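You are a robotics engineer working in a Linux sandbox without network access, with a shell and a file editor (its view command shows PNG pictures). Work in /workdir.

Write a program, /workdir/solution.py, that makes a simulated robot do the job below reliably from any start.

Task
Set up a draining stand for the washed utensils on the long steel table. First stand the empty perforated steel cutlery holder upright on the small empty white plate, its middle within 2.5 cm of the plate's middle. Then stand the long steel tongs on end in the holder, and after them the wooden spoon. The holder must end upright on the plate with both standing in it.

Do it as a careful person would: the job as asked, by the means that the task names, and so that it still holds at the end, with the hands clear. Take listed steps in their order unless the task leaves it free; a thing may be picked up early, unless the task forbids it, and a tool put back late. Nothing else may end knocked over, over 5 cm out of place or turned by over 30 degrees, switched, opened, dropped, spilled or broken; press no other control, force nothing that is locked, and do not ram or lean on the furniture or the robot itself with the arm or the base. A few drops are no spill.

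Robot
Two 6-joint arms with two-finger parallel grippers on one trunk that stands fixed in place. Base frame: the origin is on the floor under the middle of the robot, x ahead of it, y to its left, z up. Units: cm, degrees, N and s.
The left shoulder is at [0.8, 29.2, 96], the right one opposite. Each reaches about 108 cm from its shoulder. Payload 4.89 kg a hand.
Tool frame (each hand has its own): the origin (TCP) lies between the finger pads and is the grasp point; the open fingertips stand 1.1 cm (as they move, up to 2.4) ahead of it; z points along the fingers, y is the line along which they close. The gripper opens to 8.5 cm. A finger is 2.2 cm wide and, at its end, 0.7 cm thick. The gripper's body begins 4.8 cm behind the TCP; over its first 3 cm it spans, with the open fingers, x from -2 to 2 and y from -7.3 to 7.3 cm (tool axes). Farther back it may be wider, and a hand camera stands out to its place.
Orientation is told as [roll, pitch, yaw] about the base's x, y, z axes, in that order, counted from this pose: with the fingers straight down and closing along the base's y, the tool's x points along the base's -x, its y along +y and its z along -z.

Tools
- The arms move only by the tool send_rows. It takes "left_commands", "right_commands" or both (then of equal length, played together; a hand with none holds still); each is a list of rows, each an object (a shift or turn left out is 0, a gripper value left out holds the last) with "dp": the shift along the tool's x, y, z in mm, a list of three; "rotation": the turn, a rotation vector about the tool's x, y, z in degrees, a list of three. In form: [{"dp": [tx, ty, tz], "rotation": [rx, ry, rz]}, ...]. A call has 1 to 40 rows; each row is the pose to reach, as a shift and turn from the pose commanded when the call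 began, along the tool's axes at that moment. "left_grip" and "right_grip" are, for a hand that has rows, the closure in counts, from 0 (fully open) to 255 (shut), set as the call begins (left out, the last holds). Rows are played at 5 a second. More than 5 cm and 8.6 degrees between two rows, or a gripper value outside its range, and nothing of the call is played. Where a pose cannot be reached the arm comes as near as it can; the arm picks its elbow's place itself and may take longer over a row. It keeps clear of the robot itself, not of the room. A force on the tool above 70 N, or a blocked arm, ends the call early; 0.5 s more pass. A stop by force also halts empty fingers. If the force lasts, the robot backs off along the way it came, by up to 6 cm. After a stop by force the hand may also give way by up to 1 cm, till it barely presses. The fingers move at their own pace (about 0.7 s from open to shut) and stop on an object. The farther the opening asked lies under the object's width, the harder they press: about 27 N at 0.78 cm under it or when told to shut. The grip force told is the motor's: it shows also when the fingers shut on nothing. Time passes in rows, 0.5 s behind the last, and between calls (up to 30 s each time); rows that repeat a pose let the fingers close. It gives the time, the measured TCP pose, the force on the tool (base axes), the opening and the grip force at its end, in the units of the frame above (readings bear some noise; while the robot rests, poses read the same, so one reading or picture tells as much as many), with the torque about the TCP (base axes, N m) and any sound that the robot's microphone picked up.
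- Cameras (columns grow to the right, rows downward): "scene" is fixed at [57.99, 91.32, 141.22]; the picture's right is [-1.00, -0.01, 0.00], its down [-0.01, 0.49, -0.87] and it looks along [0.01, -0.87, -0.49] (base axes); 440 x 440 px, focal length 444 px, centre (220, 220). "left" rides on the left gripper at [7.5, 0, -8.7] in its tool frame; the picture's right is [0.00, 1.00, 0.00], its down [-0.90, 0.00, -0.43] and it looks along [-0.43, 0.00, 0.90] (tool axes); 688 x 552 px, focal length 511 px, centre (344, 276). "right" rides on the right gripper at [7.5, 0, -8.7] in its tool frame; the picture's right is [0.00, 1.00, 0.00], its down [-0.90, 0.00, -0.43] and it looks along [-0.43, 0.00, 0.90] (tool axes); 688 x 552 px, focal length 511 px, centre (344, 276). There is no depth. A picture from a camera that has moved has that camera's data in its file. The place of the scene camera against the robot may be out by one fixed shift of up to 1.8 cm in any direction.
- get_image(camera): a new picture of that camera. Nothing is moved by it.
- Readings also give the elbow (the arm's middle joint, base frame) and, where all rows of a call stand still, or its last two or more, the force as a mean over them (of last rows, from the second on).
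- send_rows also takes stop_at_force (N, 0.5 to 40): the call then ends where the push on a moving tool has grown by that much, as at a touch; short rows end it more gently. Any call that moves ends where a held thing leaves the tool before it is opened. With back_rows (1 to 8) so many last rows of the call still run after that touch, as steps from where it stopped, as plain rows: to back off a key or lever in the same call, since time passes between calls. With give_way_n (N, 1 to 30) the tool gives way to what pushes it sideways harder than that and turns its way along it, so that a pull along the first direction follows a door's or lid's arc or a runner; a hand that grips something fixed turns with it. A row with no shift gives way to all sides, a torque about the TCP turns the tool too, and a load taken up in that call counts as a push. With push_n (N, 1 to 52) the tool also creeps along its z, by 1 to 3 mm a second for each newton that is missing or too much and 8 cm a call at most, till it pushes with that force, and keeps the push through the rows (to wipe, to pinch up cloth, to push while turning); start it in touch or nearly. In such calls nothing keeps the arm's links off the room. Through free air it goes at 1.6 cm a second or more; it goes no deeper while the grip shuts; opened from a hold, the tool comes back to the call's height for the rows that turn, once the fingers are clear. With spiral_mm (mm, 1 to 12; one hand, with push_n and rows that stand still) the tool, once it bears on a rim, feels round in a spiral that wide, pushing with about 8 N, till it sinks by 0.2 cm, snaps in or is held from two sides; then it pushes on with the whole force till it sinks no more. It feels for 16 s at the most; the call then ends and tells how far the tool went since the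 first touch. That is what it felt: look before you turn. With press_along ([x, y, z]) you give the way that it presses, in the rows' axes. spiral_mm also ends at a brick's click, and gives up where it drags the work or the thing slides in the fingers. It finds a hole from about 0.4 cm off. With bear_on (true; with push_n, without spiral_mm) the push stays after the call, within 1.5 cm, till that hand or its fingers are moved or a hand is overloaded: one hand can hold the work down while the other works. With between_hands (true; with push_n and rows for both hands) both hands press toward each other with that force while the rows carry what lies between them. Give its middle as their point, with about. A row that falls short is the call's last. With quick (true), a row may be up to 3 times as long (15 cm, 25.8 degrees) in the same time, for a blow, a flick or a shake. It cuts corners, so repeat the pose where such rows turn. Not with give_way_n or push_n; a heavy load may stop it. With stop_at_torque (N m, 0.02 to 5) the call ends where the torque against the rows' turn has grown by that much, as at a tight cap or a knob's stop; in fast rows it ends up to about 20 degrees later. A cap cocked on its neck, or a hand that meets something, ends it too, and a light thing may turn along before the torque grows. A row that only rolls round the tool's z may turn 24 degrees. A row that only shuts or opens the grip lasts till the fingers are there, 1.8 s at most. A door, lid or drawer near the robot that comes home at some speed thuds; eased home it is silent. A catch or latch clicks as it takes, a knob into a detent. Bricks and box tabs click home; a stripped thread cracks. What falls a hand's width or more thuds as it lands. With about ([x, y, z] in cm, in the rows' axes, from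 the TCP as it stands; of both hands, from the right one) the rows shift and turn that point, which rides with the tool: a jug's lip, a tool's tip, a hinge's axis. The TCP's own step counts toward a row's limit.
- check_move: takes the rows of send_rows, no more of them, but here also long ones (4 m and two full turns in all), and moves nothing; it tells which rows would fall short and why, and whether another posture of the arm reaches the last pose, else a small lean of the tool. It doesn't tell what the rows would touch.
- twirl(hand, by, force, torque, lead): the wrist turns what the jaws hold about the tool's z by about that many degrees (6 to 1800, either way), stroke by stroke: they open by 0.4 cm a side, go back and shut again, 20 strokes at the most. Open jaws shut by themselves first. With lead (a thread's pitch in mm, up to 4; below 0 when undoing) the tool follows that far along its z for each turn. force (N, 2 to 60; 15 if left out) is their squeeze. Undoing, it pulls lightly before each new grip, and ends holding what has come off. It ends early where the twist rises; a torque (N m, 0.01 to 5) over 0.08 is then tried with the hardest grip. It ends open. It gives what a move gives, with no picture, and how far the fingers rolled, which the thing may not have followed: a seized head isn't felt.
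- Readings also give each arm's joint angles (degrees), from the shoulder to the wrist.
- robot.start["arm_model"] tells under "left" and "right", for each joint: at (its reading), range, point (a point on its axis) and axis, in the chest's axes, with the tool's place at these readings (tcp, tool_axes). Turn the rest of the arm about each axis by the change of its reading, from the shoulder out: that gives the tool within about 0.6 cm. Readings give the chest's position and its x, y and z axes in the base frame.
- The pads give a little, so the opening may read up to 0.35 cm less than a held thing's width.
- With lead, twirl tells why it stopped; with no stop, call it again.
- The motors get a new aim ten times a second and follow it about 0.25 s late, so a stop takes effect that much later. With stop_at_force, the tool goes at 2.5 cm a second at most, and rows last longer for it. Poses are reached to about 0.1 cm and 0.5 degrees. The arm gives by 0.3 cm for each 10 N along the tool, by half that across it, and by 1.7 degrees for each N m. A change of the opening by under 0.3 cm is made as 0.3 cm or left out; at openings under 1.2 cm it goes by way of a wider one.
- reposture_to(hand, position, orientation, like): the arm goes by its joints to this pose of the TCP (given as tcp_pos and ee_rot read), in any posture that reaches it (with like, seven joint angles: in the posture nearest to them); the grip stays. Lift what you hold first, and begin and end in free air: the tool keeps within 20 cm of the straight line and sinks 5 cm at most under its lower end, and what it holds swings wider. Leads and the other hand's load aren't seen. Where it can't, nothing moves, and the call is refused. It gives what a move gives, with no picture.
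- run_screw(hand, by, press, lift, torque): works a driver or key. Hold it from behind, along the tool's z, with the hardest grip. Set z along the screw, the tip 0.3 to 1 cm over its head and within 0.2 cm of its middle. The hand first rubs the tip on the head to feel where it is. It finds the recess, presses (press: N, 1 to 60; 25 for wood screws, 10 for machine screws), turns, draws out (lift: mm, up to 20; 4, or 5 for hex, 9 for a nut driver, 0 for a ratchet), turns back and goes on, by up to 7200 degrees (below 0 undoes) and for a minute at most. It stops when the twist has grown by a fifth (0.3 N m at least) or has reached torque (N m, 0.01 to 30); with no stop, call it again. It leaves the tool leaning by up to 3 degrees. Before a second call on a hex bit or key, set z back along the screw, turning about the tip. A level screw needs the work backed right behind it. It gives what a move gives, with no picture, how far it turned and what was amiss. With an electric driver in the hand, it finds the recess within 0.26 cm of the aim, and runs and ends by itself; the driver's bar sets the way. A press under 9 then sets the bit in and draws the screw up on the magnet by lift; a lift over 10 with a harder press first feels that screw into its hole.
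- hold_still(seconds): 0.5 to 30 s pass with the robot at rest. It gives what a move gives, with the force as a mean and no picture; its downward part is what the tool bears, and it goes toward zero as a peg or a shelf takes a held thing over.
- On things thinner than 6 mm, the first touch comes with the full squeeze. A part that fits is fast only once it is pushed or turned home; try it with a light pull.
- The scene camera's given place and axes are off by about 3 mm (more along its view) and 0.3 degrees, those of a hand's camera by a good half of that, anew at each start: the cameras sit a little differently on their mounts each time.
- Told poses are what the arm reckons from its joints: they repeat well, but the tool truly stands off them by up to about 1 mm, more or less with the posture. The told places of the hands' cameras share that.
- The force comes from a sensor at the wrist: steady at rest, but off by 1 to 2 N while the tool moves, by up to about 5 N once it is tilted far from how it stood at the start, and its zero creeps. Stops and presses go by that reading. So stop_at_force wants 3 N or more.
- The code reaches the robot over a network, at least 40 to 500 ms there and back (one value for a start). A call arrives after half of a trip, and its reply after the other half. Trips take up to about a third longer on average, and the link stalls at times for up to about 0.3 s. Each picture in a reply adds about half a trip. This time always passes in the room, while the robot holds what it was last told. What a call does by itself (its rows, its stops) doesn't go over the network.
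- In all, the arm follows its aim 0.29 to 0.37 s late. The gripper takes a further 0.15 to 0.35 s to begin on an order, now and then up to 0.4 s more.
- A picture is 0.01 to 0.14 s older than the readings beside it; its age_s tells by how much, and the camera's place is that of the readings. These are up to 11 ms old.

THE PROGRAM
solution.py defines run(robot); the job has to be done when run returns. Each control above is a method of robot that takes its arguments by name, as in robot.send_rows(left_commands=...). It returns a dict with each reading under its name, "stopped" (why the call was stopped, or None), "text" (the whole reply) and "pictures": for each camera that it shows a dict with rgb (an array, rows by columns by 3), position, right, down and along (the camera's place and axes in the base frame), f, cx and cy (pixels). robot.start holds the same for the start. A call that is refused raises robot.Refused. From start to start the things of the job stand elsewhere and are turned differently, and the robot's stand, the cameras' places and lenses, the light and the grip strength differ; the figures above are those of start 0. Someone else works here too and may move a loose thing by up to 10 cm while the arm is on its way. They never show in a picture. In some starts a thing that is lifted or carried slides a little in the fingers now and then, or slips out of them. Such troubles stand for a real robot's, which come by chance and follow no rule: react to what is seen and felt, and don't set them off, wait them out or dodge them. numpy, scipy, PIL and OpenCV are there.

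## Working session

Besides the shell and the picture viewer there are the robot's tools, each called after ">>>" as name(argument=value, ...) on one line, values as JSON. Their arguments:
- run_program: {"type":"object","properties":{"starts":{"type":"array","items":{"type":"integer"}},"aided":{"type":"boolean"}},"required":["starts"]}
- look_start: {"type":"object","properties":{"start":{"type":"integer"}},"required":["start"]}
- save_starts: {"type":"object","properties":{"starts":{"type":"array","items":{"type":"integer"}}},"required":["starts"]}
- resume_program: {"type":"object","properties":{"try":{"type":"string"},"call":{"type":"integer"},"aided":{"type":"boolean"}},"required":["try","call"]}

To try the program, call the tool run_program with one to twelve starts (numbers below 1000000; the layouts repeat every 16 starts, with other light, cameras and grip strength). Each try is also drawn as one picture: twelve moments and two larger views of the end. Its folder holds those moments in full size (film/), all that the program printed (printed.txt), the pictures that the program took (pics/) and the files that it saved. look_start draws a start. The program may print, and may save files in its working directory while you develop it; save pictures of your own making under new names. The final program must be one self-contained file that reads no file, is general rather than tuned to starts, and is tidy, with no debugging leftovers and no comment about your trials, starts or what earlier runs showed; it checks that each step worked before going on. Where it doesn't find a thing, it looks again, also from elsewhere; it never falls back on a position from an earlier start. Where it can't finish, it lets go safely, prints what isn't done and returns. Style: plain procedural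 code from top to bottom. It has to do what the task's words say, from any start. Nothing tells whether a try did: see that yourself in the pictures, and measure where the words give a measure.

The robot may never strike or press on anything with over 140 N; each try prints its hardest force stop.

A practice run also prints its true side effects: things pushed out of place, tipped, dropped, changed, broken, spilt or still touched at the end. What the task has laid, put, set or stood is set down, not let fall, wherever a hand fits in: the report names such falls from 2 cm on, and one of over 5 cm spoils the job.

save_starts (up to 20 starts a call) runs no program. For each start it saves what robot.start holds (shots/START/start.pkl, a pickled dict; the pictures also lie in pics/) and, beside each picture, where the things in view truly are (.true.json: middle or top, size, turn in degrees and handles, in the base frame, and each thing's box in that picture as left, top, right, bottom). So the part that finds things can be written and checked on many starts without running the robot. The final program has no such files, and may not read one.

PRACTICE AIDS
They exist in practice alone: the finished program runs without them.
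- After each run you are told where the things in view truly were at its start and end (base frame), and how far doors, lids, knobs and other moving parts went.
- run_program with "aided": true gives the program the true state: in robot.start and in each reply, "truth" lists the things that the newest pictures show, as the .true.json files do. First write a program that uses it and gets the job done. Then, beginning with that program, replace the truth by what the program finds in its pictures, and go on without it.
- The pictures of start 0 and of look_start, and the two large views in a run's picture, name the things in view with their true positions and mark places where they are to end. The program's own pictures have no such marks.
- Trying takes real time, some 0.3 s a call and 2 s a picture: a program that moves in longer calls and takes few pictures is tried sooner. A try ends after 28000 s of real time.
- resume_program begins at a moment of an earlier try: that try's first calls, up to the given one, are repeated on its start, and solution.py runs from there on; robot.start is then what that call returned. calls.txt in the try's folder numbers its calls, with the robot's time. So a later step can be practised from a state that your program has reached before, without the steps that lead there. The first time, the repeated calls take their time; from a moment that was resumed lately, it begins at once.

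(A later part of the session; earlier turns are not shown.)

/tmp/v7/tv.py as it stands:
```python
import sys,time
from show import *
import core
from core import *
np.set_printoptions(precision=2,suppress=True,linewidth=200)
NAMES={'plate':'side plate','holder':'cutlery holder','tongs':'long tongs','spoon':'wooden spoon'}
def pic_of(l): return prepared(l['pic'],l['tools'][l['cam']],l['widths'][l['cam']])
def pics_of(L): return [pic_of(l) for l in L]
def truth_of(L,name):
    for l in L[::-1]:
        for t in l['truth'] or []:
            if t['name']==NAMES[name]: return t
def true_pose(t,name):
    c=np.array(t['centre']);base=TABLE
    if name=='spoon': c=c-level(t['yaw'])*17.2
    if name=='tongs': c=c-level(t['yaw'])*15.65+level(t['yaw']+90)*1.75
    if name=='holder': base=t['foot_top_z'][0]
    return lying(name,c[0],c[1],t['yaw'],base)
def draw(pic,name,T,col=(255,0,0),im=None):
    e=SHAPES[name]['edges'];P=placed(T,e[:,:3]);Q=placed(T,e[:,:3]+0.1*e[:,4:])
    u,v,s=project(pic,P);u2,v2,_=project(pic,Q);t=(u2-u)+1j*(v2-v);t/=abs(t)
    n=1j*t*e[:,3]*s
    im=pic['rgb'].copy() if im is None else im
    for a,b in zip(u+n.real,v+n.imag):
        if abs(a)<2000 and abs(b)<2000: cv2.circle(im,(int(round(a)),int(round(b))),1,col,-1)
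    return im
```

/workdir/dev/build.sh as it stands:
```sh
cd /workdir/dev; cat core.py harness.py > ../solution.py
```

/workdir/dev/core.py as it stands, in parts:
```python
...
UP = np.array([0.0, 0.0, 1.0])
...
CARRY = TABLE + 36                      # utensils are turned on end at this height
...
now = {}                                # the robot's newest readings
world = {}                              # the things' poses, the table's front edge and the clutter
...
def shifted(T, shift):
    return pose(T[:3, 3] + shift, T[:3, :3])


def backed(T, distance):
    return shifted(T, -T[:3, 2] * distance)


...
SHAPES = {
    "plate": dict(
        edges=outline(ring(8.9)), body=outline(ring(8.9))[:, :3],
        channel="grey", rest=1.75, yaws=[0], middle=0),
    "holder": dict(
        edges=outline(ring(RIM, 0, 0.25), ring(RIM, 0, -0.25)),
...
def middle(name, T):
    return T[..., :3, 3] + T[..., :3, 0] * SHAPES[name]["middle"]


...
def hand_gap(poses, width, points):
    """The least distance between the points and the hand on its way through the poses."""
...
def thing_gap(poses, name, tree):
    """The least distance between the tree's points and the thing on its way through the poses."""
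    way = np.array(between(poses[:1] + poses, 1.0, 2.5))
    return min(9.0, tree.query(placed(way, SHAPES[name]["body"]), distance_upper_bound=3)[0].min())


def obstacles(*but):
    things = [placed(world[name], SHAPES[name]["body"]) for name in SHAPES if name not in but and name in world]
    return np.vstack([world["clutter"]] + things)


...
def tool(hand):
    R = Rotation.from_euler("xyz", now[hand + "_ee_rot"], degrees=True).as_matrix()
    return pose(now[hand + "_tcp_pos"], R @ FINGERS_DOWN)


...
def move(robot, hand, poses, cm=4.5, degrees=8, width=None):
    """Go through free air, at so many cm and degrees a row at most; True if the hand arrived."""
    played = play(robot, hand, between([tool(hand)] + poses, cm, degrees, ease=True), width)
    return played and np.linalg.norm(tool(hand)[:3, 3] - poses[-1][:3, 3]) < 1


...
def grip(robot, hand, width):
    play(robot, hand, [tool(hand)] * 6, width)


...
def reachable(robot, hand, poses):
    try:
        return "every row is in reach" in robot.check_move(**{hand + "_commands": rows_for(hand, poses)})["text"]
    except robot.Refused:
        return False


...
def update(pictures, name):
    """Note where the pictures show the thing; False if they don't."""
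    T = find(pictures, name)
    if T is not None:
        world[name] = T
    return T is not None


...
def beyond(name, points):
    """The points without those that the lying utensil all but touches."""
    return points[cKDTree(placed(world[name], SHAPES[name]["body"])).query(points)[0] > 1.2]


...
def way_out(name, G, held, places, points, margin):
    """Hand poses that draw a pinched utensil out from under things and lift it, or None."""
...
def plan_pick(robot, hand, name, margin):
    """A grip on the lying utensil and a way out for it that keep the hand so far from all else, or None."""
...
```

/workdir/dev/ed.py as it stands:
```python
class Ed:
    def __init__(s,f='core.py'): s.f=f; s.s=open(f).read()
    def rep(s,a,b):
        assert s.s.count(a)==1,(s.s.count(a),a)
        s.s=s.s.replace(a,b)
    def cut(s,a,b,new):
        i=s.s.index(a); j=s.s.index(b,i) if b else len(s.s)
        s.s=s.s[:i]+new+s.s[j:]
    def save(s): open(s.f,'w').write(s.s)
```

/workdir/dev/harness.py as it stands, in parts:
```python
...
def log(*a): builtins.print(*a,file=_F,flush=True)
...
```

View /workdir/dev/t.png

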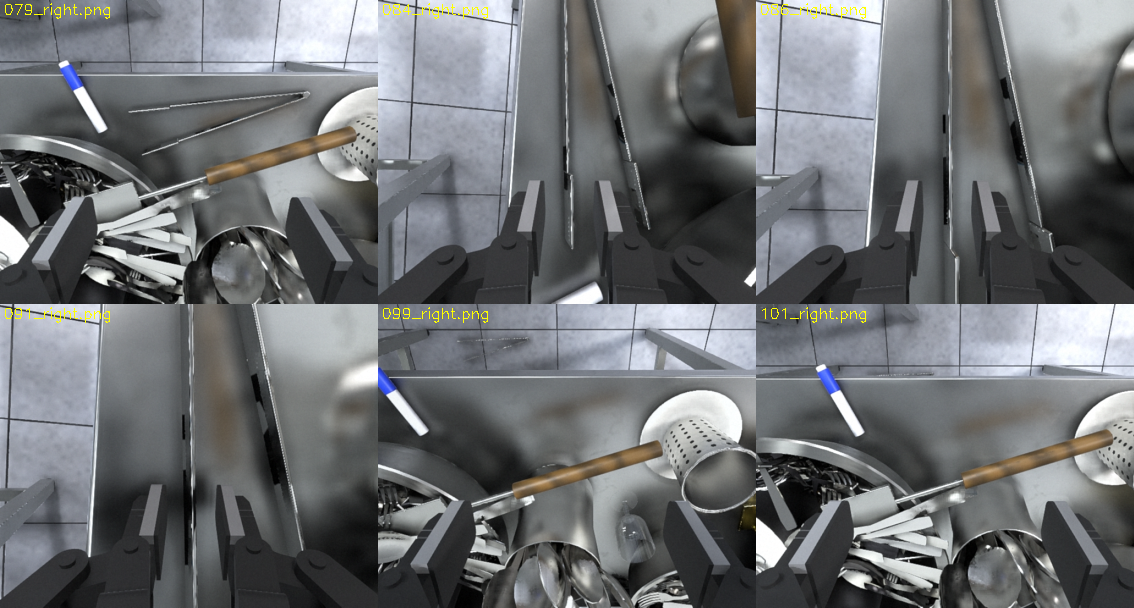

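```bash
cd /workdir/dev; cat > diag.py <<'E'

def _truth(robot,hand='left'):
    q=robot.get_image(camera=hand)
    log('TRUTH',[(t['name'][:9],t['centre'],t.get('yaw'),t.get('tilt'),t.get('foot_top_z')) for t in q['truth'] if t['name'] in ('long tongs','griddle turner')])
def _run(robot):
    now.update(robot.start)
    log(now['text'][:900])
    for k in range(2): _truth(robot,'right'); _truth(robot)
    G=tool('right')
    move(robot,'right',[shifted(G,UP*(121-G[2,3]))],cm=2); log(now['right_finger_force'])
    for k in range(2): _truth(robot,'right'); _truth(robot)
E
cat core.py harness.py diag.py > ../solution.py
```

```text
(no output)
```

>>> resume_program(try="057_start82", call=76, aided=true)

```text
start 82: the program ran to its end; ended at 156 s after 9 calls; force stops 0; side effects: long tongs is still touched; picture: runs/058_start82/film.png
truly, at the start (base frame, cm): cutlery holder middle [87.0, 11.0, 91.8], turned -90.0 degrees; side plate middle [80.5, -15.3, 85.9], turned -84.0 degrees; long tongs middle [74.4, -42.7, 86.3], turned -77.0 degrees; wooden spoon middle [81.6, 36.7, 85.8], turned -85.0 degrees
truly, at the end (base frame, cm): cutlery holder middle [81.1, -15.2, 92.5], turned -99.0 degrees; side plate middle [80.5, -15.3, 85.9], turned -84.0 degrees; long tongs middle [71.7, -40.5, 119.0], turned -81.0 degrees; wooden spoon middle [81.6, 36.7, 85.8], turned -85.0 degrees; tongs arm middle [76.4, -42.2, 118.6], turned to -0.0 degrees (shut 0.0, open 14.0); serving spoon middle [88.4, -40.7, 100.0], turned 119.0 degrees; griddle turner middle [82.2, -44.5, 99.4], turned -74.0 degrees; serving spoon middle [90.8, -43.4, 99.7], turned 92.0 degrees; serving spoon middle [90.0, -37.2, 99.3], turned 136.0 degrees; serving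 spoon middle [93.5, -45.7, 100.0], turned -65.0 degrees; serving spoon middle [93.7, -34.9, 100.4], turned 99.0 degrees; serving spoon middle [87.8, -56.6, 101.5], turned -77.0 degrees; serving spoon middle [97.2, -44.4, 99.6], turned -10.0 degrees; serving spoon middle [94.9, -37.5, 98.3], turned 75.0 degrees; table fork middle [81.7, -66.5, 97.0], turned 103.0 degrees; serving spoon middle [100.0, -40.8, 100.0], turned -29.0 degrees
truly, parts that move: tongs arm turns from 0 (shut) to 14 (open) degrees: -0 at the start, -0 to -0 on the way, -0 at the end
```

```bash
cd /workdir; cat runs/058_start82/out.txt | cut -c1-220 | grep -v "^left_\|^chest\|joint"
```

```text
time: 147.7
right_tcp_pos: [71.34, -43.73, 90.77]
right_ee_rot: [0.2, 19.8, -88.7]
right_contact_force: [-1.0, 0.2, -1.1]
right_torque: [-0.06, -0.14, -0.03]
right_gripper_width: 0.27
right_finger_force: 5.2
right_elbow: [25.3, -48.4, 133.3]
TRUTH [('long tong', [71.7, -40.5, 88.8], -81.0, 2, [87.4, 90.2]), ('griddle t', [82.2, -44.5, 99.4], -74.0, 9, [95.4, 103.4])]
TRUTH [('long tong', [71.7, -40.5, 88.8], -81.0, 2, [87.4, 90.2]), ('griddle t', [82.2, -44.5, 99.4], -74.0, 9, [95.4, 103.4])]
TRUTH [('long tong', [71.7, -40.5, 88.8], -81.0, 2, [87.4, 90.2]), ('griddle t', [82.2, -44.5, 99.4], -74.0, 9, [95.4, 103.4])]
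TRUTH [('long tong', [71.7, -40.5, 88.8], -81.0, 2, [87.4, 90.2]), ('griddle t', [82.2, -44.5, 99.4], -74.0, 9, [95.4, 103.4])]
t=154.6 r [71.32, -43.77, 120.94] [0.2, 19.8, -88.6] w 0.27 F [-0.5, 0.4, -0.6]    
5.4
TRUTH [('long tong', [71.7, -40.5, 119.0], -81.0, 2, [117.6, 120.4]), ('griddle t', [82.2, -44.5, 99.4], -74.0, 9, [95.4, 103.4])]
TRUTH [('long tong', [71.7, -40.5, 119.0], -81.0, 2, [117.6, 120.4]), ('griddle t', [82.2, -44.5, 99.4], -74.0, 9, [95.4, 103.4])]
TRUTH [('long tong', [71.7, -40.5, 119.0], -81.0, 2, [117.6, 120.4]), ('griddle t', [82.2, -44.5, 99.4], -74.0, 9, [95.4, 103.4])]
TRUTH [('long tong', [71.7, -40.5, 119.0], -81.0, 2, [117.6, 120.4]), ('griddle t', [82.2, -44.5, 99.4], -74.0, 9, [95.4, 103.4])]
END [('plate', ([80.5, -15.3, 85.9], -84.0, 0, [85.0, 86.8])), ('holder', ([81.1, -15.2, 92.5], -99.0, 0, [85.7, 99.2])), ('tongs', ([71.7, -40.5, 119.0], -81.0, 2, [117.6, 120.4])), ('spoon', ([81.6, 36.7, 85.8], -85.0,
```

```bash
cd /workdir/dev; cat > e.py <<'E'
from ed import Ed
e=Ed()
e.rep("shut=0.17,","shut=0.1,")
e.rep('''now[hand + "_finger_force"] > 5''','''now[hand + "_finger_force"] > 2''')
e.rep('''        grip(robot, hand, SHAPES[name]["shut"])
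''','''        grip(robot, hand, SHAPES[name]["shut"])
        if now[hand + "_finger_force"] < 12:
            grip(robot, hand, 0)
''')
e.rep('''world["edge"] + 11 - middle(name, places)''','''world["edge"] + 8 - middle(name, places)''')
e.cut('def way_out(','def plan_pick(','''def way_out(robot, hand, name, G, held, places, points, margin):
    """Hand poses that draw a pinched utensil out from under things and lift it, if possible level; or None."""
    tree = cKDTree(beyond(name, obstacles(name)))
    for hold, place in itertools.product((held, np.linalg.inv(G) @ world[name]), places):
        L = place @ np.linalg.inv(hold)
        way = [shifted(G, UP * 1.2), L, shifted(L, UP * (CARRY - L[2, 3]))]
        if (thing_gap([P @ held for P in way], name, tree) > margin / 2 and hand_gap(way, 1, points) > margin
                and reachable(robot, hand, [backed(G, 30), G] + way)):
            return way
    return None


''')
e.rep('''        way = way_out(name, G, held, places, points, margin)
        if way and reachable(robot, hand, [backed(G, 30), G] + way):
''','''        way = reachable(robot, hand, [backed(G, 30), G]) and way_out(robot, hand, name, G, held, places, points, margin)
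        if way:
''')
e.save()
E
python3 e.py; awk 'length>120' core.py; python3 t23.py 039_start59 2; python3 t23.py 039_start61 1; sh build.sh
```

```text
[-5.02  0.04  0.  ] 59.75
0 0 0 roll 15>0 hg 0.8 com 4.0 foot 2.0,-21.8 out 1.7 tg 0.9 gap 1.8 sweep 9.0 9.0 2.0s
5.3 6.1 -11 drag then roll 5>-0 hg 0.6 com 4.2 foot 1.9,-21.8 out 1.6 tg 0.9 gap 2.1 sweep 9.0 9.0 4.3s
[4.98 0.04 0.  ] 69.75
0 0 0 roll 15>0 hg 1.0 com 4.0 foot 1.5,-24.9 out 1.1 tg 2.0 gap 1.2 sweep 9.0 9.0 2.1s
```

>>> run_program(starts=[81,82,74,76,43,44])

```text
start 81: the program ran to its end; ended at 264 s after 127 calls; force stops 0; side effects: none; picture: runs/059_start81/film.png
truly, at the start (base frame, cm): cutlery holder middle [87.5, 19.7, 91.8], turned 87.0 degrees; side plate middle [81.6, -0.3, 85.9], turned 75.0 degrees; long tongs middle [74.4, -42.7, 86.3], turned -77.0 degrees; wooden spoon middle [76.0, 30.8, 85.8], turned -90.0 degrees
truly, at the end (base frame, cm): cutlery holder middle [81.4, -0.2, 92.5], turned 75.0 degrees; side plate middle [81.6, -0.3, 85.9], turned 75.0 degrees; long tongs middle [85.5, -1.0, 101.9], turned 11.0 degrees; wooden spoon middle [81.2, 5.0, 101.3], turned 90.0 degrees
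truly, parts that move: tongs arm turns from 0 (shut) to 14 (open) degrees: -0 at the start, -0 to -0 on the way, -0 at the end
Done. The holder is 0.3 cm off the plate's middle.

start 82: the program ran to its end; ended at 311 s after 153 calls; force stops 0; side effects: none; picture: runs/059_start82/film.png
truly, at the start (base frame, cm): cutlery holder middle [87.0, 11.0, 91.8], turned -90.0 degrees; side plate middle [80.5, -15.3, 85.9], turned -84.0 degrees; long tongs middle [74.4, -42.7, 86.3], turned -77.0 degrees; wooden spoon middle [81.6, 36.7, 85.8], turned -85.0 degrees
truly, at the end (base frame, cm): cutlery holder middle [81.0, -15.2, 92.5], turned -102.0 degrees; side plate middle [80.5, -15.3, 85.9], turned -84.0 degrees; long tongs middle [84.7, -17.2, 101.7], turned -23.0 degrees; wooden spoon middle [80.8, -9.8, 101.5], turned 80.0 degrees
truly, parts that move: tongs arm turns from 0 (shut) to 14 (open) degrees: -0 at the start, -0 to -0 on the way, -0 at the end
Done. The holder is 0.7 cm off the plate's middle.

start 74: the program ran to its end; ended at 336 s after 147 calls; force stops 0; side effects: none; picture: runs/059_start74/film.png
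truly, at the start (base frame, cm): cutlery holder middle [82.0, 6.0, 91.8], turned -90.0 degrees; side plate middle [76.0, -13.1, 85.9], turned -111.0 degrees; long tongs middle [69.4, -47.7, 86.3], turned -77.0 degrees; wooden spoon middle [69.2, 28.3, 85.8], turned -98.0 degrees
truly, at the end (base frame, cm): cutlery holder middle [76.1, -13.5, 92.5], turned -97.0 degrees; side plate middle [76.0, -13.1, 85.9], turned -111.0 degrees; long tongs middle [80.1, -15.0, 101.8], turned -8.0 degrees; wooden spoon middle [76.8, -8.3, 101.5], turned 66.0 degrees; griddle turner middle [77.2, -49.5, 99.4], turned -74.0 degrees
truly, parts that move: tongs arm turns from 0 (shut) to 14 (open) degrees: -0 at the start, -0 to -0 on the way, -0 at the end
Done. The holder is 0.8 cm off the plate's middle.

start 76: the program ran to its end; ended at 307 s after 147 calls; force stops 0; side effects: none; picture: runs/059_start76/film.png
truly, at the start (base frame, cm): cutlery holder middle [82.7, 30.7, 91.8], turned -87.0 degrees; side plate middle [75.6, -1.2, 85.9], turned -165.0 degrees; long tongs middle [69.4, -42.7, 86.3], turned -77.0 degrees; wooden spoon middle [71.0, 30.8, 85.8], turned -90.0 degrees
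truly, at the end (base frame, cm): cutlery holder middle [75.6, -1.3, 92.5], turned -111.0 degrees; side plate middle [75.6, -1.2, 85.9], turned -165.0 degrees; long tongs middle [79.5, -1.7, 101.9], turned 16.0 degrees; wooden spoon middle [75.8, 4.2, 101.2], turned 81.0 degrees; griddle turner middle [77.2, -44.5, 99.4], turned -74.0 degrees; serving spoon middle [83.4, -40.7, 100.0], turned 119.0 degrees
truly, parts that move: tongs arm turns from 0 (shut) to 14 (open) degrees: -0 at the start, -0 to -0 on the way, -0 at the end
Done. The holder is 0.2 cm off the plate's middle.

start 43: the program ran to its end; ended at 373 s after 169 calls; force stops 0; side effects: none; picture: runs/059_start43/film.png
truly, at the start (base frame, cm): cutlery holder middle [76.8, 8.8, 91.8], turned 18.0 degrees; side plate middle [69.4, -11.9, 85.9], turned -119.0 degrees; long tongs middle [64.4, -42.7, 86.3], turned -77.0 degrees; wooden spoon middle [71.4, 39.9, 85.8], turned -115.0 degrees; griddle turner middle [72.3, -44.5, 99.4], turned -75.0 degrees; serving spoon middle [78.4, -40.7, 100.0], turned 119.0 degrees
truly, at the end (base frame, cm): cutlery holder middle [69.0, -11.7, 92.5], turned -3.0 degrees; side plate middle [69.4, -11.9, 85.9], turned -119.0 degrees; long tongs middle [73.0, -12.5, 101.9], turned 14.0 degrees; wooden spoon middle [68.4, -16.9, 101.4], turned -86.0 degrees; serving spoon middle [78.4, -40.7, 100.0], turned 119.0 degrees; griddle turner middle [71.1, -45.2, 95.6], turned -73.0 degrees; serving spoon middle [80.0, -37.2, 99.3], turned 136.0 degrees; serving spoon middle [80.8, -43.4, 99.7], turned 92.0 degrees; tongs arm middle [72.6, -8.1, 104.2], turned to -0.0 degrees (shut 0.0, open 14.0); serving spoon middle [83.7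, -34.9, 100.4], turned 99.0 degrees
truly, parts that move: tongs arm turns from 0 (shut) to 14 (open) degrees: -0 at the start, -0 to -0 on the way, -0 at the end; sanitiser spray trigger turns from 0 (shut) to 20 (open) degrees: -0 at the start, -0 to -0 on the way, -0 at the end
Done. The holder is 0.6 cm off the plate's middle.

start 44: the program ran to its end; ended at 278 s after 135 calls; force stops 0; side effects: none; picture: runs/059_start44/film.png
truly, at the start (base frame, cm): cutlery holder middle [82.7, 30.7, 91.8], turned -87.0 degrees; side plate middle [75.6, -1.2, 85.9], turned -165.0 degrees; long tongs middle [69.4, -42.7, 86.3], turned -77.0 degrees; wooden spoon middle [71.0, 30.8, 85.8], turned -90.0 degrees
truly, at the end (base frame, cm): cutlery holder middle [75.0, -1.6, 92.5], turned -116.0 degrees; side plate middle [75.6, -1.2, 85.9], turned -165.0 degrees; long tongs middle [79.0, -2.0, 101.9], turned 13.0 degrees; wooden spoon middle [75.8, 3.8, 101.2], turned 75.0 degrees; griddle turner middle [77.2, -44.5, 99.4], turned -74.0 degrees; serving spoon middle [83.4, -40.7, 100.0], turned 119.0 degrees
truly, parts that move: tongs arm turns from 0 (shut) to 14 (open) degrees: -0 at the start, -0 to -0 on the way, -0 at the end
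Done. The holder is 0.4 cm off the plate's middle.
```

```bash
cd /workdir && cp dev/core.py dev/core_v9.py && cp dev/core.py solution.py && wc -l solution.py && python3 -c "import ast;ast.parse(open('solution.py').read())" && cat solution.py | sed -n 1,420p
```

```text
1015 solution.py
"""Set up a draining stand: the cutlery holder on the plate, then the tongs and the spoon in the holder.

Units are cm and degrees; poses are 4 x 4 matrices in the base frame. Things are found by matching their outlines
to the edges in the hand cameras' pictures. What else stands on the table is measured by stereo and kept clear of.
"""
import itertools

import cv2
import numpy as np
from scipy import fft, ndimage
from scipy.spatial import cKDTree
from scipy.spatial.transform import Rotation

UP = np.array([0.0, 0.0, 1.0])
FINGERS_DOWN = np.diag([-1.0, 1.0, -1.0])
CAMERA = np.array([7.5, 0.0, -8.7])     # in the tool frame
CAMERA_TILT = 25.4
OPEN = 8.5
HOOK = 4.5                              # the opening at which the fingers drag a thing
SIDE = {"left": 1, "right": -1}
OTHER = {"left": "right", "right": "left"}
UTENSILS = ("tongs", "spoon")

TABLE = 85.0
AHEAD = 64.0                            # where the table's edge is first looked for
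CARRY = TABLE + 36                      # utensils are turned on end at this height
PLATE_WELL = 0.7                        # the plate's middle, over the table
HOLDER_DEPTH = 13.0                     # from the middle of the rim down to the floor inside
RIM = 5.45
TONGS_SPREAD = 7.0                      # each arm's angle to the middle line
CENTRED = 2.2                           # how far the holder may stand off the plate's middle
SEEN = 0.27                             # least share of an outline that has to match
TRIES = 10                              # for each of the three steps

now = {}                                # the robot's newest readings
world = {}                              # the things' poses, the table's front edge and the clutter
chance = np.random.default_rng(0)


# ---------------------------------------------------------------- geometry

def unit(v):
    return np.asarray(v, float) / np.linalg.norm(v, axis=-1, keepdims=True)


def level(azimuth):
    a = np.radians(azimuth)
    return np.stack([np.cos(a), np.sin(a), 0 * a], -1)


def heading(v):
    return np.degrees(np.arctan2(v[1], v[0]))


def turn(axis, degrees):
    return Rotation.from_rotvec(unit(axis) * degrees, degrees=True).as_matrix()


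def rotvec(R):
    return Rotation.from_matrix(R).as_rotvec(degrees=True)


def pose(p, R=np.eye(3)):
    T = np.zeros(np.shape(p)[:-1] + (4, 4))
    T[..., :3, :3], T[..., :3, 3], T[..., 3, 3] = R, p, 1
    return T


def axes(x, z):
    """The rotation with this x axis and its z axis as near to z as can be."""
    y = unit(np.cross(z, x))
    return np.stack([unit(x), y, np.cross(unit(x), y)], -1)


def shifted(T, shift):
    return pose(T[:3, 3] + shift, T[:3, :3])


def backed(T, distance):
    return shifted(T, -T[:3, 2] * distance)


def turned(T, point, axis, degrees):
    return pose(point, turn(axis, degrees)) @ shifted(T, -point)


def placed(T, points):
    return points @ np.swapaxes(T[..., :3, :3], -1, -2) + T[..., None, :3, 3]


def apart(A, B):
    """Horizontal distance between two poses."""
    return np.linalg.norm(A[:2, 3] - B[:2, 3])


def between(poses, cm, degrees, ease=False):
    """Small steps through the poses, without the first one."""
    steps = []
    for A, B in zip(poses, poses[1:]):
        shift, twist = B[:3, 3] - A[:3, 3], rotvec(A[:3, :3].T @ B[:3, :3])
        length = max(np.linalg.norm(shift) / cm, np.linalg.norm(twist) / degrees) * (1.5 if ease else 1)
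        t = np.linspace(0, 1, int(length) + 2)[1:, None]
        t = t * t * (3 - 2 * t) if ease else t
        steps += list(pose(A[:3, 3] + t * shift, A[:3, :3] @ Rotation.from_rotvec(t * twist, degrees=True).as_matrix()))
    return steps


# ---------------------------------------------------------------- shapes of the things and of the hand

def outline(*lines):
    """Rows of (point, offset, direction) along lines of (x, y, z, offset); the offset is across the line of sight."""
    rows = []
    for line in lines:
        line = np.array(line, float)
        for a, b in zip(line, line[1:]):
            n = max(1, round(np.linalg.norm(b[:3] - a[:3]) / 0.8))
            rows += [np.r_[a + (b - a) * (k + 0.5) / n, unit(b[:3] - a[:3])] for k in range(n)]
    return np.array(rows)


def ring(radius, z=0, offset=0):
    return [[*(radius * level(a))[:2], z, offset] for a in range(0, 361, 9)]


def tongs_side(arm):
    """The contour of one arm of the tongs: a strip that ends in a paddle."""
    corners = [(0, -0.8), (0, 0.8), (24.3, 0.8), (24.3, 1.8), (31.6, 1.8), (31.6, -0.8), (0, -0.8)]
    return [[s, arm * (0.35 + s * np.tan(np.radians(TONGS_SPREAD))), z, 0] for s, z in corners]


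def foot_lines(radius):
    return [[[0, *(k * radius * level(a))[:2], 0] for k in (1, -1)] for a in range(0, 180, 30)]


def spoon_bowl(z=0):
    half = [(27, 1.1), (29.5, 2.2), (31.3, 2.65), (33, 2), (34.4, 0.6)]
    return [[s, w, z, 0] for s, w in half + [(s, -w) for s, w in half[::-1]]]


# A round thing's origin is the middle of its rim. A utensil's origin is its foot, with x along it.
# "rest" is the height of the origin on the table, "pinch" the opening at which the fingers hold the thing,
# "shut" the opening asked for a grip that is firm but doesn't squeeze a utensil out from between the fingertips,
# "leans_at" how far from the holder's middle a utensil passes the rim that it leans on.
SHAPES = {
    "plate": dict(
        edges=outline(ring(8.9)), body=outline(ring(8.9))[:, :3],
        channel="grey", rest=1.75, yaws=[0], middle=0),
    "holder": dict(
        edges=outline(ring(RIM, 0, 0.25), ring(RIM, 0, -0.25)),
        body=outline(*[ring(5.6 - 0.075 * d, -d) for d in np.arange(0, 13.5, 1.2)])[:, :3],
        channel="grey", rest=13.3, yaws=[0], middle=0, pinch=(0.5, 1.3)),
    "tongs": dict(
        edges=outline(tongs_side(1), tongs_side(-1), *foot_lines(0.6)),
        body=outline(tongs_side(1), tongs_side(-1))[:, :3],
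        channel="grey", rest=0.8, yaws=np.arange(0, 360, 1.0), middle=16.5,
        pinch=(0.1, 0.6), shut=0.1, leans_at=3.5),
    "spoon": dict(
        edges=outline([[0, 0, 0, 0.8], [27, 0, 0, 0.8]], [[0, 0, 0, -0.8], [27, 0, 0, -0.8]],
                      spoon_bowl(), *foot_lines(0.6)),
        body=outline(*[[[0, y, z, 0], [27, y, z, 0]] for y, z in ((0.8, 0), (-0.8, 0), (0, 0.8), (0, -0.8))],
                     spoon_bowl(0.6), spoon_bowl(-0.6))[:, :3],
        channel="wood", rest=0.8, yaws=np.arange(0, 360, 2.0), middle=17.8,
        pinch=(1.2, 2.0), shut=1.2, leans_at=4.3),
}


def lying(name, x, y, yaw, base=TABLE):
    return pose([x, y, base + SHAPES[name]["rest"]], turn(UP, yaw))


def middle(name, T):
    return T[..., :3, 3] + T[..., :3, 0] * SHAPES[name]["middle"]


def fingertip(width):
    """How far the fingertips stand ahead of the TCP."""
    return 2.4 - width ** 2 / 60


def hand_boxes(width):
    """Fingers, links, knuckles, body, socket, camera and wrist as spans of x, |y| and z in the tool frame."""
    half = width / 2
    return np.array([
        [-1.2, 1.2, half - 0.1, half + 1.1, -1.6, fingertip(width)],
        [-2.0, 2.0, half - 0.1, half + 3.6, -4.8, -1.4],
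        [-2.0, 2.0, 0, min(7.4, 6.35 + 0.25 * width), -9.6, -4.8],
        [-3.9, 3.9, 0, 3.9, -18, -9.2],
        [-5.7, -3.0, 0, 1.6, -12, -7.9],
        [3.5, 9.9, 0, 1.8, -12, -7.8],
        [-6.0, 6.0, 0, 6.0, -30, -18]])


def hand_gap(poses, width, points):
    """The least distance between the points and the hand on its way through the poses."""
    boxes, gap = hand_boxes(width), 9.0
    for T in between(poses[:1] + poses, 1.5, 5):
        p = (points - T[:3, 3]) @ T[:3, :3]
        p[:, 1] = abs(p[:, 1])
        p = p[(abs(p[:, 0]) < 13) & (p[:, 1] < 11) & (p[:, 2] < 6), None]
        outside = np.maximum(np.maximum(boxes[:, 0::2] - p, p - boxes[:, 1::2]), 0)
        gap = np.linalg.norm(outside, axis=-1).min(initial=gap)
    return gap


def thing_gap(poses, name, tree):
    """The least distance between the tree's points and the thing on its way through the poses."""
    way = np.array(between(poses[:1] + poses, 1.0, 2.5))
    return min(9.0, tree.query(placed(way, SHAPES[name]["body"]), distance_upper_bound=3)[0].min())


def obstacles(*but):
    things = [placed(world[name], SHAPES[name]["body"]) for name in SHAPES if name not in but and name in world]
    return np.vstack([world["clutter"]] + things)


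def thinned(points, cell):
    return points[np.unique(np.round(points / cell), axis=0, return_index=True)[1]]


def around(points, centre, radius):
    return points[np.linalg.norm(points[:, :2] - centre[:2], axis=1) < radius]


def with_space_below(points):
    """The points and the space under them, for what hangs over the table may tip down."""
    below = (points - np.arange(0, 30, 2)[:, None, None] * UP).reshape(-1, 3)
    return thinned(below[below[:, 2] > TABLE + 1], 0.6)


# ---------------------------------------------------------------- moving

def tool(hand):
    R = Rotation.from_euler("xyz", now[hand + "_ee_rot"], degrees=True).as_matrix()
    return pose(now[hand + "_tcp_pos"], R @ FINGERS_DOWN)


def rows_for(hand, poses):
    relative = np.linalg.inv(tool(hand)) @ np.array(poses)
    return [{"dp": (T[:3, 3] * 10).tolist(), "rotation": rotvec(T[:3, :3]).tolist()} for T in relative]


def play(robot, hand, poses, width=None, **options):
    """Play the poses as rows; True if nothing stopped them."""
    if width is not None:
        options[hand + "_grip"] = round(255 * (1 - width / OPEN))
    for first in range(0, len(poses), 40):
        try:
            now.update(robot.send_rows(**{hand + "_commands": rows_for(hand, poses[first:first + 40])}, **options))
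        except robot.Refused:
            return False
        if now["stopped"]:
            return False
    return True


def move(robot, hand, poses, cm=4.5, degrees=8, width=None):
    """Go through free air, at so many cm and degrees a row at most; True if the hand arrived."""
    played = play(robot, hand, between([tool(hand)] + poses, cm, degrees, ease=True), width)
    return played and np.linalg.norm(tool(hand)[:3, 3] - poses[-1][:3, 3]) < 1


def feel(robot, hand, poses, cm, force):
    """Go slowly till the hand touches something; True if it did."""
    return not play(robot, hand, between([tool(hand)] + poses, cm, 2), stop_at_force=force)


def grip(robot, hand, width):
    play(robot, hand, [tool(hand)] * 6, width)


def holds(hand, name):
    least, most = SHAPES[name]["pinch"]
    return least < now[hand + "_gripper_width"] < most and now[hand + "_finger_force"] > 2


def load(robot, hand):
    """The downward force on the hand at rest."""
    now.update(robot.hold_still(seconds=1))
    return -now[hand + "_contact_force"][2]


def reachable(robot, hand, poses):
    try:
        return "every row is in reach" in robot.check_move(**{hand + "_commands": rows_for(hand, poses)})["text"]
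    except robot.Refused:
        return False


def outward(hand, point):
    """The azimuth of a point as seen from the foot of an arm."""
    return heading(point - np.array(now["arm_model"][hand]["point"][0]))


def park(robot, hand):
    move(robot, hand, [pose([44, 34 * SIDE[hand], CARRY + 4], FINGERS_DOWN)], width=OPEN)


# ---------------------------------------------------------------- pictures

def viewpoint(target, azimuth, slant, distance):
    """The tool pose at which the camera looks at the target, slant degrees off straight down."""
    along = level(azimuth) * np.sin(np.radians(slant)) - UP * np.cos(np.radians(slant))
    R = turn(UP, azimuth) @ turn([0, -1, 0], slant - CAMERA_TILT) @ FINGERS_DOWN
    return pose(np.asarray(target) - along * distance - R @ CAMERA, R)


def project(picture, points):
    """Columns, rows and pixels per cm of points in a picture."""
    d = points - picture["position"]
    scale = picture["f"] / np.maximum(d @ picture["along"], 0.5)
    return picture["cx"] + scale * (d @ picture["right"]), picture["cy"] + scale * (d @ picture["down"]), scale


def sample(image, u, v):
    return cv2.remap(image, u.astype(np.float32), v.astype(np.float32), cv2.INTER_LINEAR)


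def prepared(picture, T, width):
    """The picture with its brightness, its wood colour and a mask of what the hand's own fingers leave free."""
    rgb = picture["rgb"].astype(np.float32)
    r, g, b = cv2.split(cv2.GaussianBlur(rgb, (0, 0), 0.7))
    wood = np.minimum((r - b) / (r + b + 40), 2.5 * (r - g) / (r + g + 40))
    free = np.ones(r.shape, np.float32)
    for box, side in itertools.product(hand_boxes(width)[:2], (1, -1)):
        corners = np.array(list(itertools.product(box[:2], side * box[2:4], box[4:])))
        pixels = np.stack(project(picture, placed(T, corners))[:2], -1)
        cv2.fillConvexPoly(free, cv2.convexHull(pixels.astype(np.int32)), 0)
    return dict(picture, grey=np.log(rgb.mean(2) + 15), wood=3 * np.clip(wood, 0.05, 0.3),
                free=cv2.erode(free, np.ones((7, 7)), borderValue=0))


def look(robot, hand, T=None):
    """A picture from the hand's camera, taken where the hand is or, with open fingers, at T."""
    if T is not None:
        move(robot, hand, [T], width=OPEN)
    picture = robot.get_image(camera=hand)["pictures"][hand]
    return prepared(picture, tool(hand), now[hand + "_gripper_width"])


def edge_field(image):
    """Edges as complex numbers: up to 1 in size, at twice the gradient's angle so that its sign doesn't count."""
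    g = cv2.Sobel(image, cv2.CV_32F, 1, 0) + 1j * cv2.Sobel(image, cv2.CV_32F, 0, 1)
    return g * g / (abs(g) ** 2 + 0.25)


def search(pictures, name, base=TABLE, cell=0.125):
    """Poses at which the thing might rest anywhere on the table, the best first.

    Pots and bowls are round too, so a round outline counts less far from where the thing was last seen.
    """
    shape = SHAPES[name]
    edges = shape["edges"][shape["edges"][:, 2] >= 0]
    x, y = np.meshgrid(np.arange(48, 104, cell), np.arange(-85, 80, cell))
    plane = np.stack([x, y, np.full_like(x, base + shape["rest"] + np.median(edges[:, 2]))], -1)
    field, views = 0, 0.5
    for picture in pictures:
        u, v, _ = project(picture, plane)
        free = cv2.erode(sample(picture["free"], u, v), np.ones((3, 3))) > 0.99
        field = field + free * edge_field(sample(cv2.GaussianBlur(picture[shape["channel"]], (0, 0), 0.6), u, v))
        views = views + free
    field = ndimage.gaussian_filter(field / views, 1.2)[::2, ::2].astype(np.complex64)
    along = edges[:, 4] + 1j * edges[:, 5]
    spots = (edges[:, 0] + 1j * edges[:, 1] + 1j * along * edges[:, 3]) / (2 * cell)
    size = [fft.next_fast_len(n + int(abs(spots).max()) + 1) for n in field.shape]
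    spectrum, peaks, likely = fft.fft2(field, size), [], 1
    if name in world and name not in UTENSILS:
        likely = np.where(np.hypot(x - world[name][0, 3], y - world[name][1, 3]) < 15, 1, 0.5)[::2, ::2]
    for yaw in shape["yaws"]:
        spin = np.exp(1j * np.radians(yaw))
        at = np.round(spots * spin)
        stamp = np.zeros(size, np.complex64)
        np.add.at(stamp, (at.imag.astype(int), at.real.astype(int)), -(along * spin) ** 2)
        score = likely * fft.ifft2(spectrum * fft.fft2(stamp).conj()).real[:field.shape[0], :field.shape[1]]
        i, j = np.unravel_index(score.argmax(), score.shape)
        peaks.append((score[i, j], x[2 * i, 2 * j], y[2 * i, 2 * j], yaw))
    return np.array([lying(name, *peak[1:], base) for peak in sorted(peaks, reverse=True)[:4]])


def agreement(picture, name, poses, blur, above):
    """For each pose and each point of the thing's outline, how well it lies on an edge and whether it is in view."""
    shape = SHAPES[name]
    edges = shape["edges"]
    points = placed(poses, edges[:, :3])
    u, v, scale = project(picture, points)
    u_on, v_on, _ = project(picture, placed(poses, edges[:, :3] + 0.1 * edges[:, 4:]))
    along = np.exp(1j * np.arctan2(v_on - v, u_on - u))
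    spots = u + 1j * v + 1j * along * edges[:, 3] * scale

    zoom = min(1.0, 11 * np.linalg.norm(points.mean((0, 1)) - picture["position"]) / picture["f"])
    image, free = [cv2.resize(picture[key], None, fx=zoom, fy=zoom, interpolation=cv2.INTER_AREA)
                   for key in (shape["channel"], "free")]
    field = ndimage.gaussian_filter(edge_field(cv2.GaussianBlur(image, (0, 0), 0.6)) * free, blur)
    found = sample(np.dstack([field.real, field.imag, free]).astype(np.float32),
                   (spots.real + 0.5) * zoom - 0.5, (spots.imag + 0.5) * zoom - 0.5)
    found *= points[..., 2:] > above
    return -((found[..., 0] - 1j * found[..., 1]) * along ** 2).real, found[..., 2]


def fit(pictures, name, guesses, spread, pivot=None, tries=600, above=0):
    """The pose near the guesses that suits the pictures best, and the share of the outline that matches in each.

    The spread is that of shifts along the thing's own axes and of turns about them, through the pivot.
    """
    pivot = pose([SHAPES[name]["middle"], 0, 0] if pivot is None else pivot)
    best = np.reshape(guesses, (-1, 4, 4))
    for blur, share in ((3, 1), (2.2, 0.5), (1.6, 0.25), (1.2, 0.12), (1.2, 0.05)):
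        d = chance.normal(size=(tries, 6)) * spread * np.where(chance.random((tries, 6)) < 0.12, 1, share)
        nudges = pivot @ pose(d[:, :3], Rotation.from_rotvec(d[:, 3:], degrees=True).as_matrix()) @ np.linalg.inv(pivot)
        poses = np.vstack([best, best[chance.integers(len(best), size=tries)] @ nudges])
        match, visible = np.stack([np.sum(agreement(picture, name, poses, blur, above), -1) for picture in pictures], 1)
        order = np.argsort((0.1 * visible - match).sum(0))
        best = poses[order[:12]]
    match, visible = match[:, order[0]], visible[:, order[0]]
    return best[0], (match / (visible + 3))[visible > max(10, 0.3 * visible.max())]


def refit(pictures, name, guesses):
    """The thing's pose if it rests near one of the guesses, else None."""
    T, shares = fit(pictures, name, guesses, [0.7, 0.7, 0, 0, 0, 1.5 * (name in UTENSILS)])
    half_hidden = name == "plate" and "holder" in world and apart(T, world["holder"]) < 12
```

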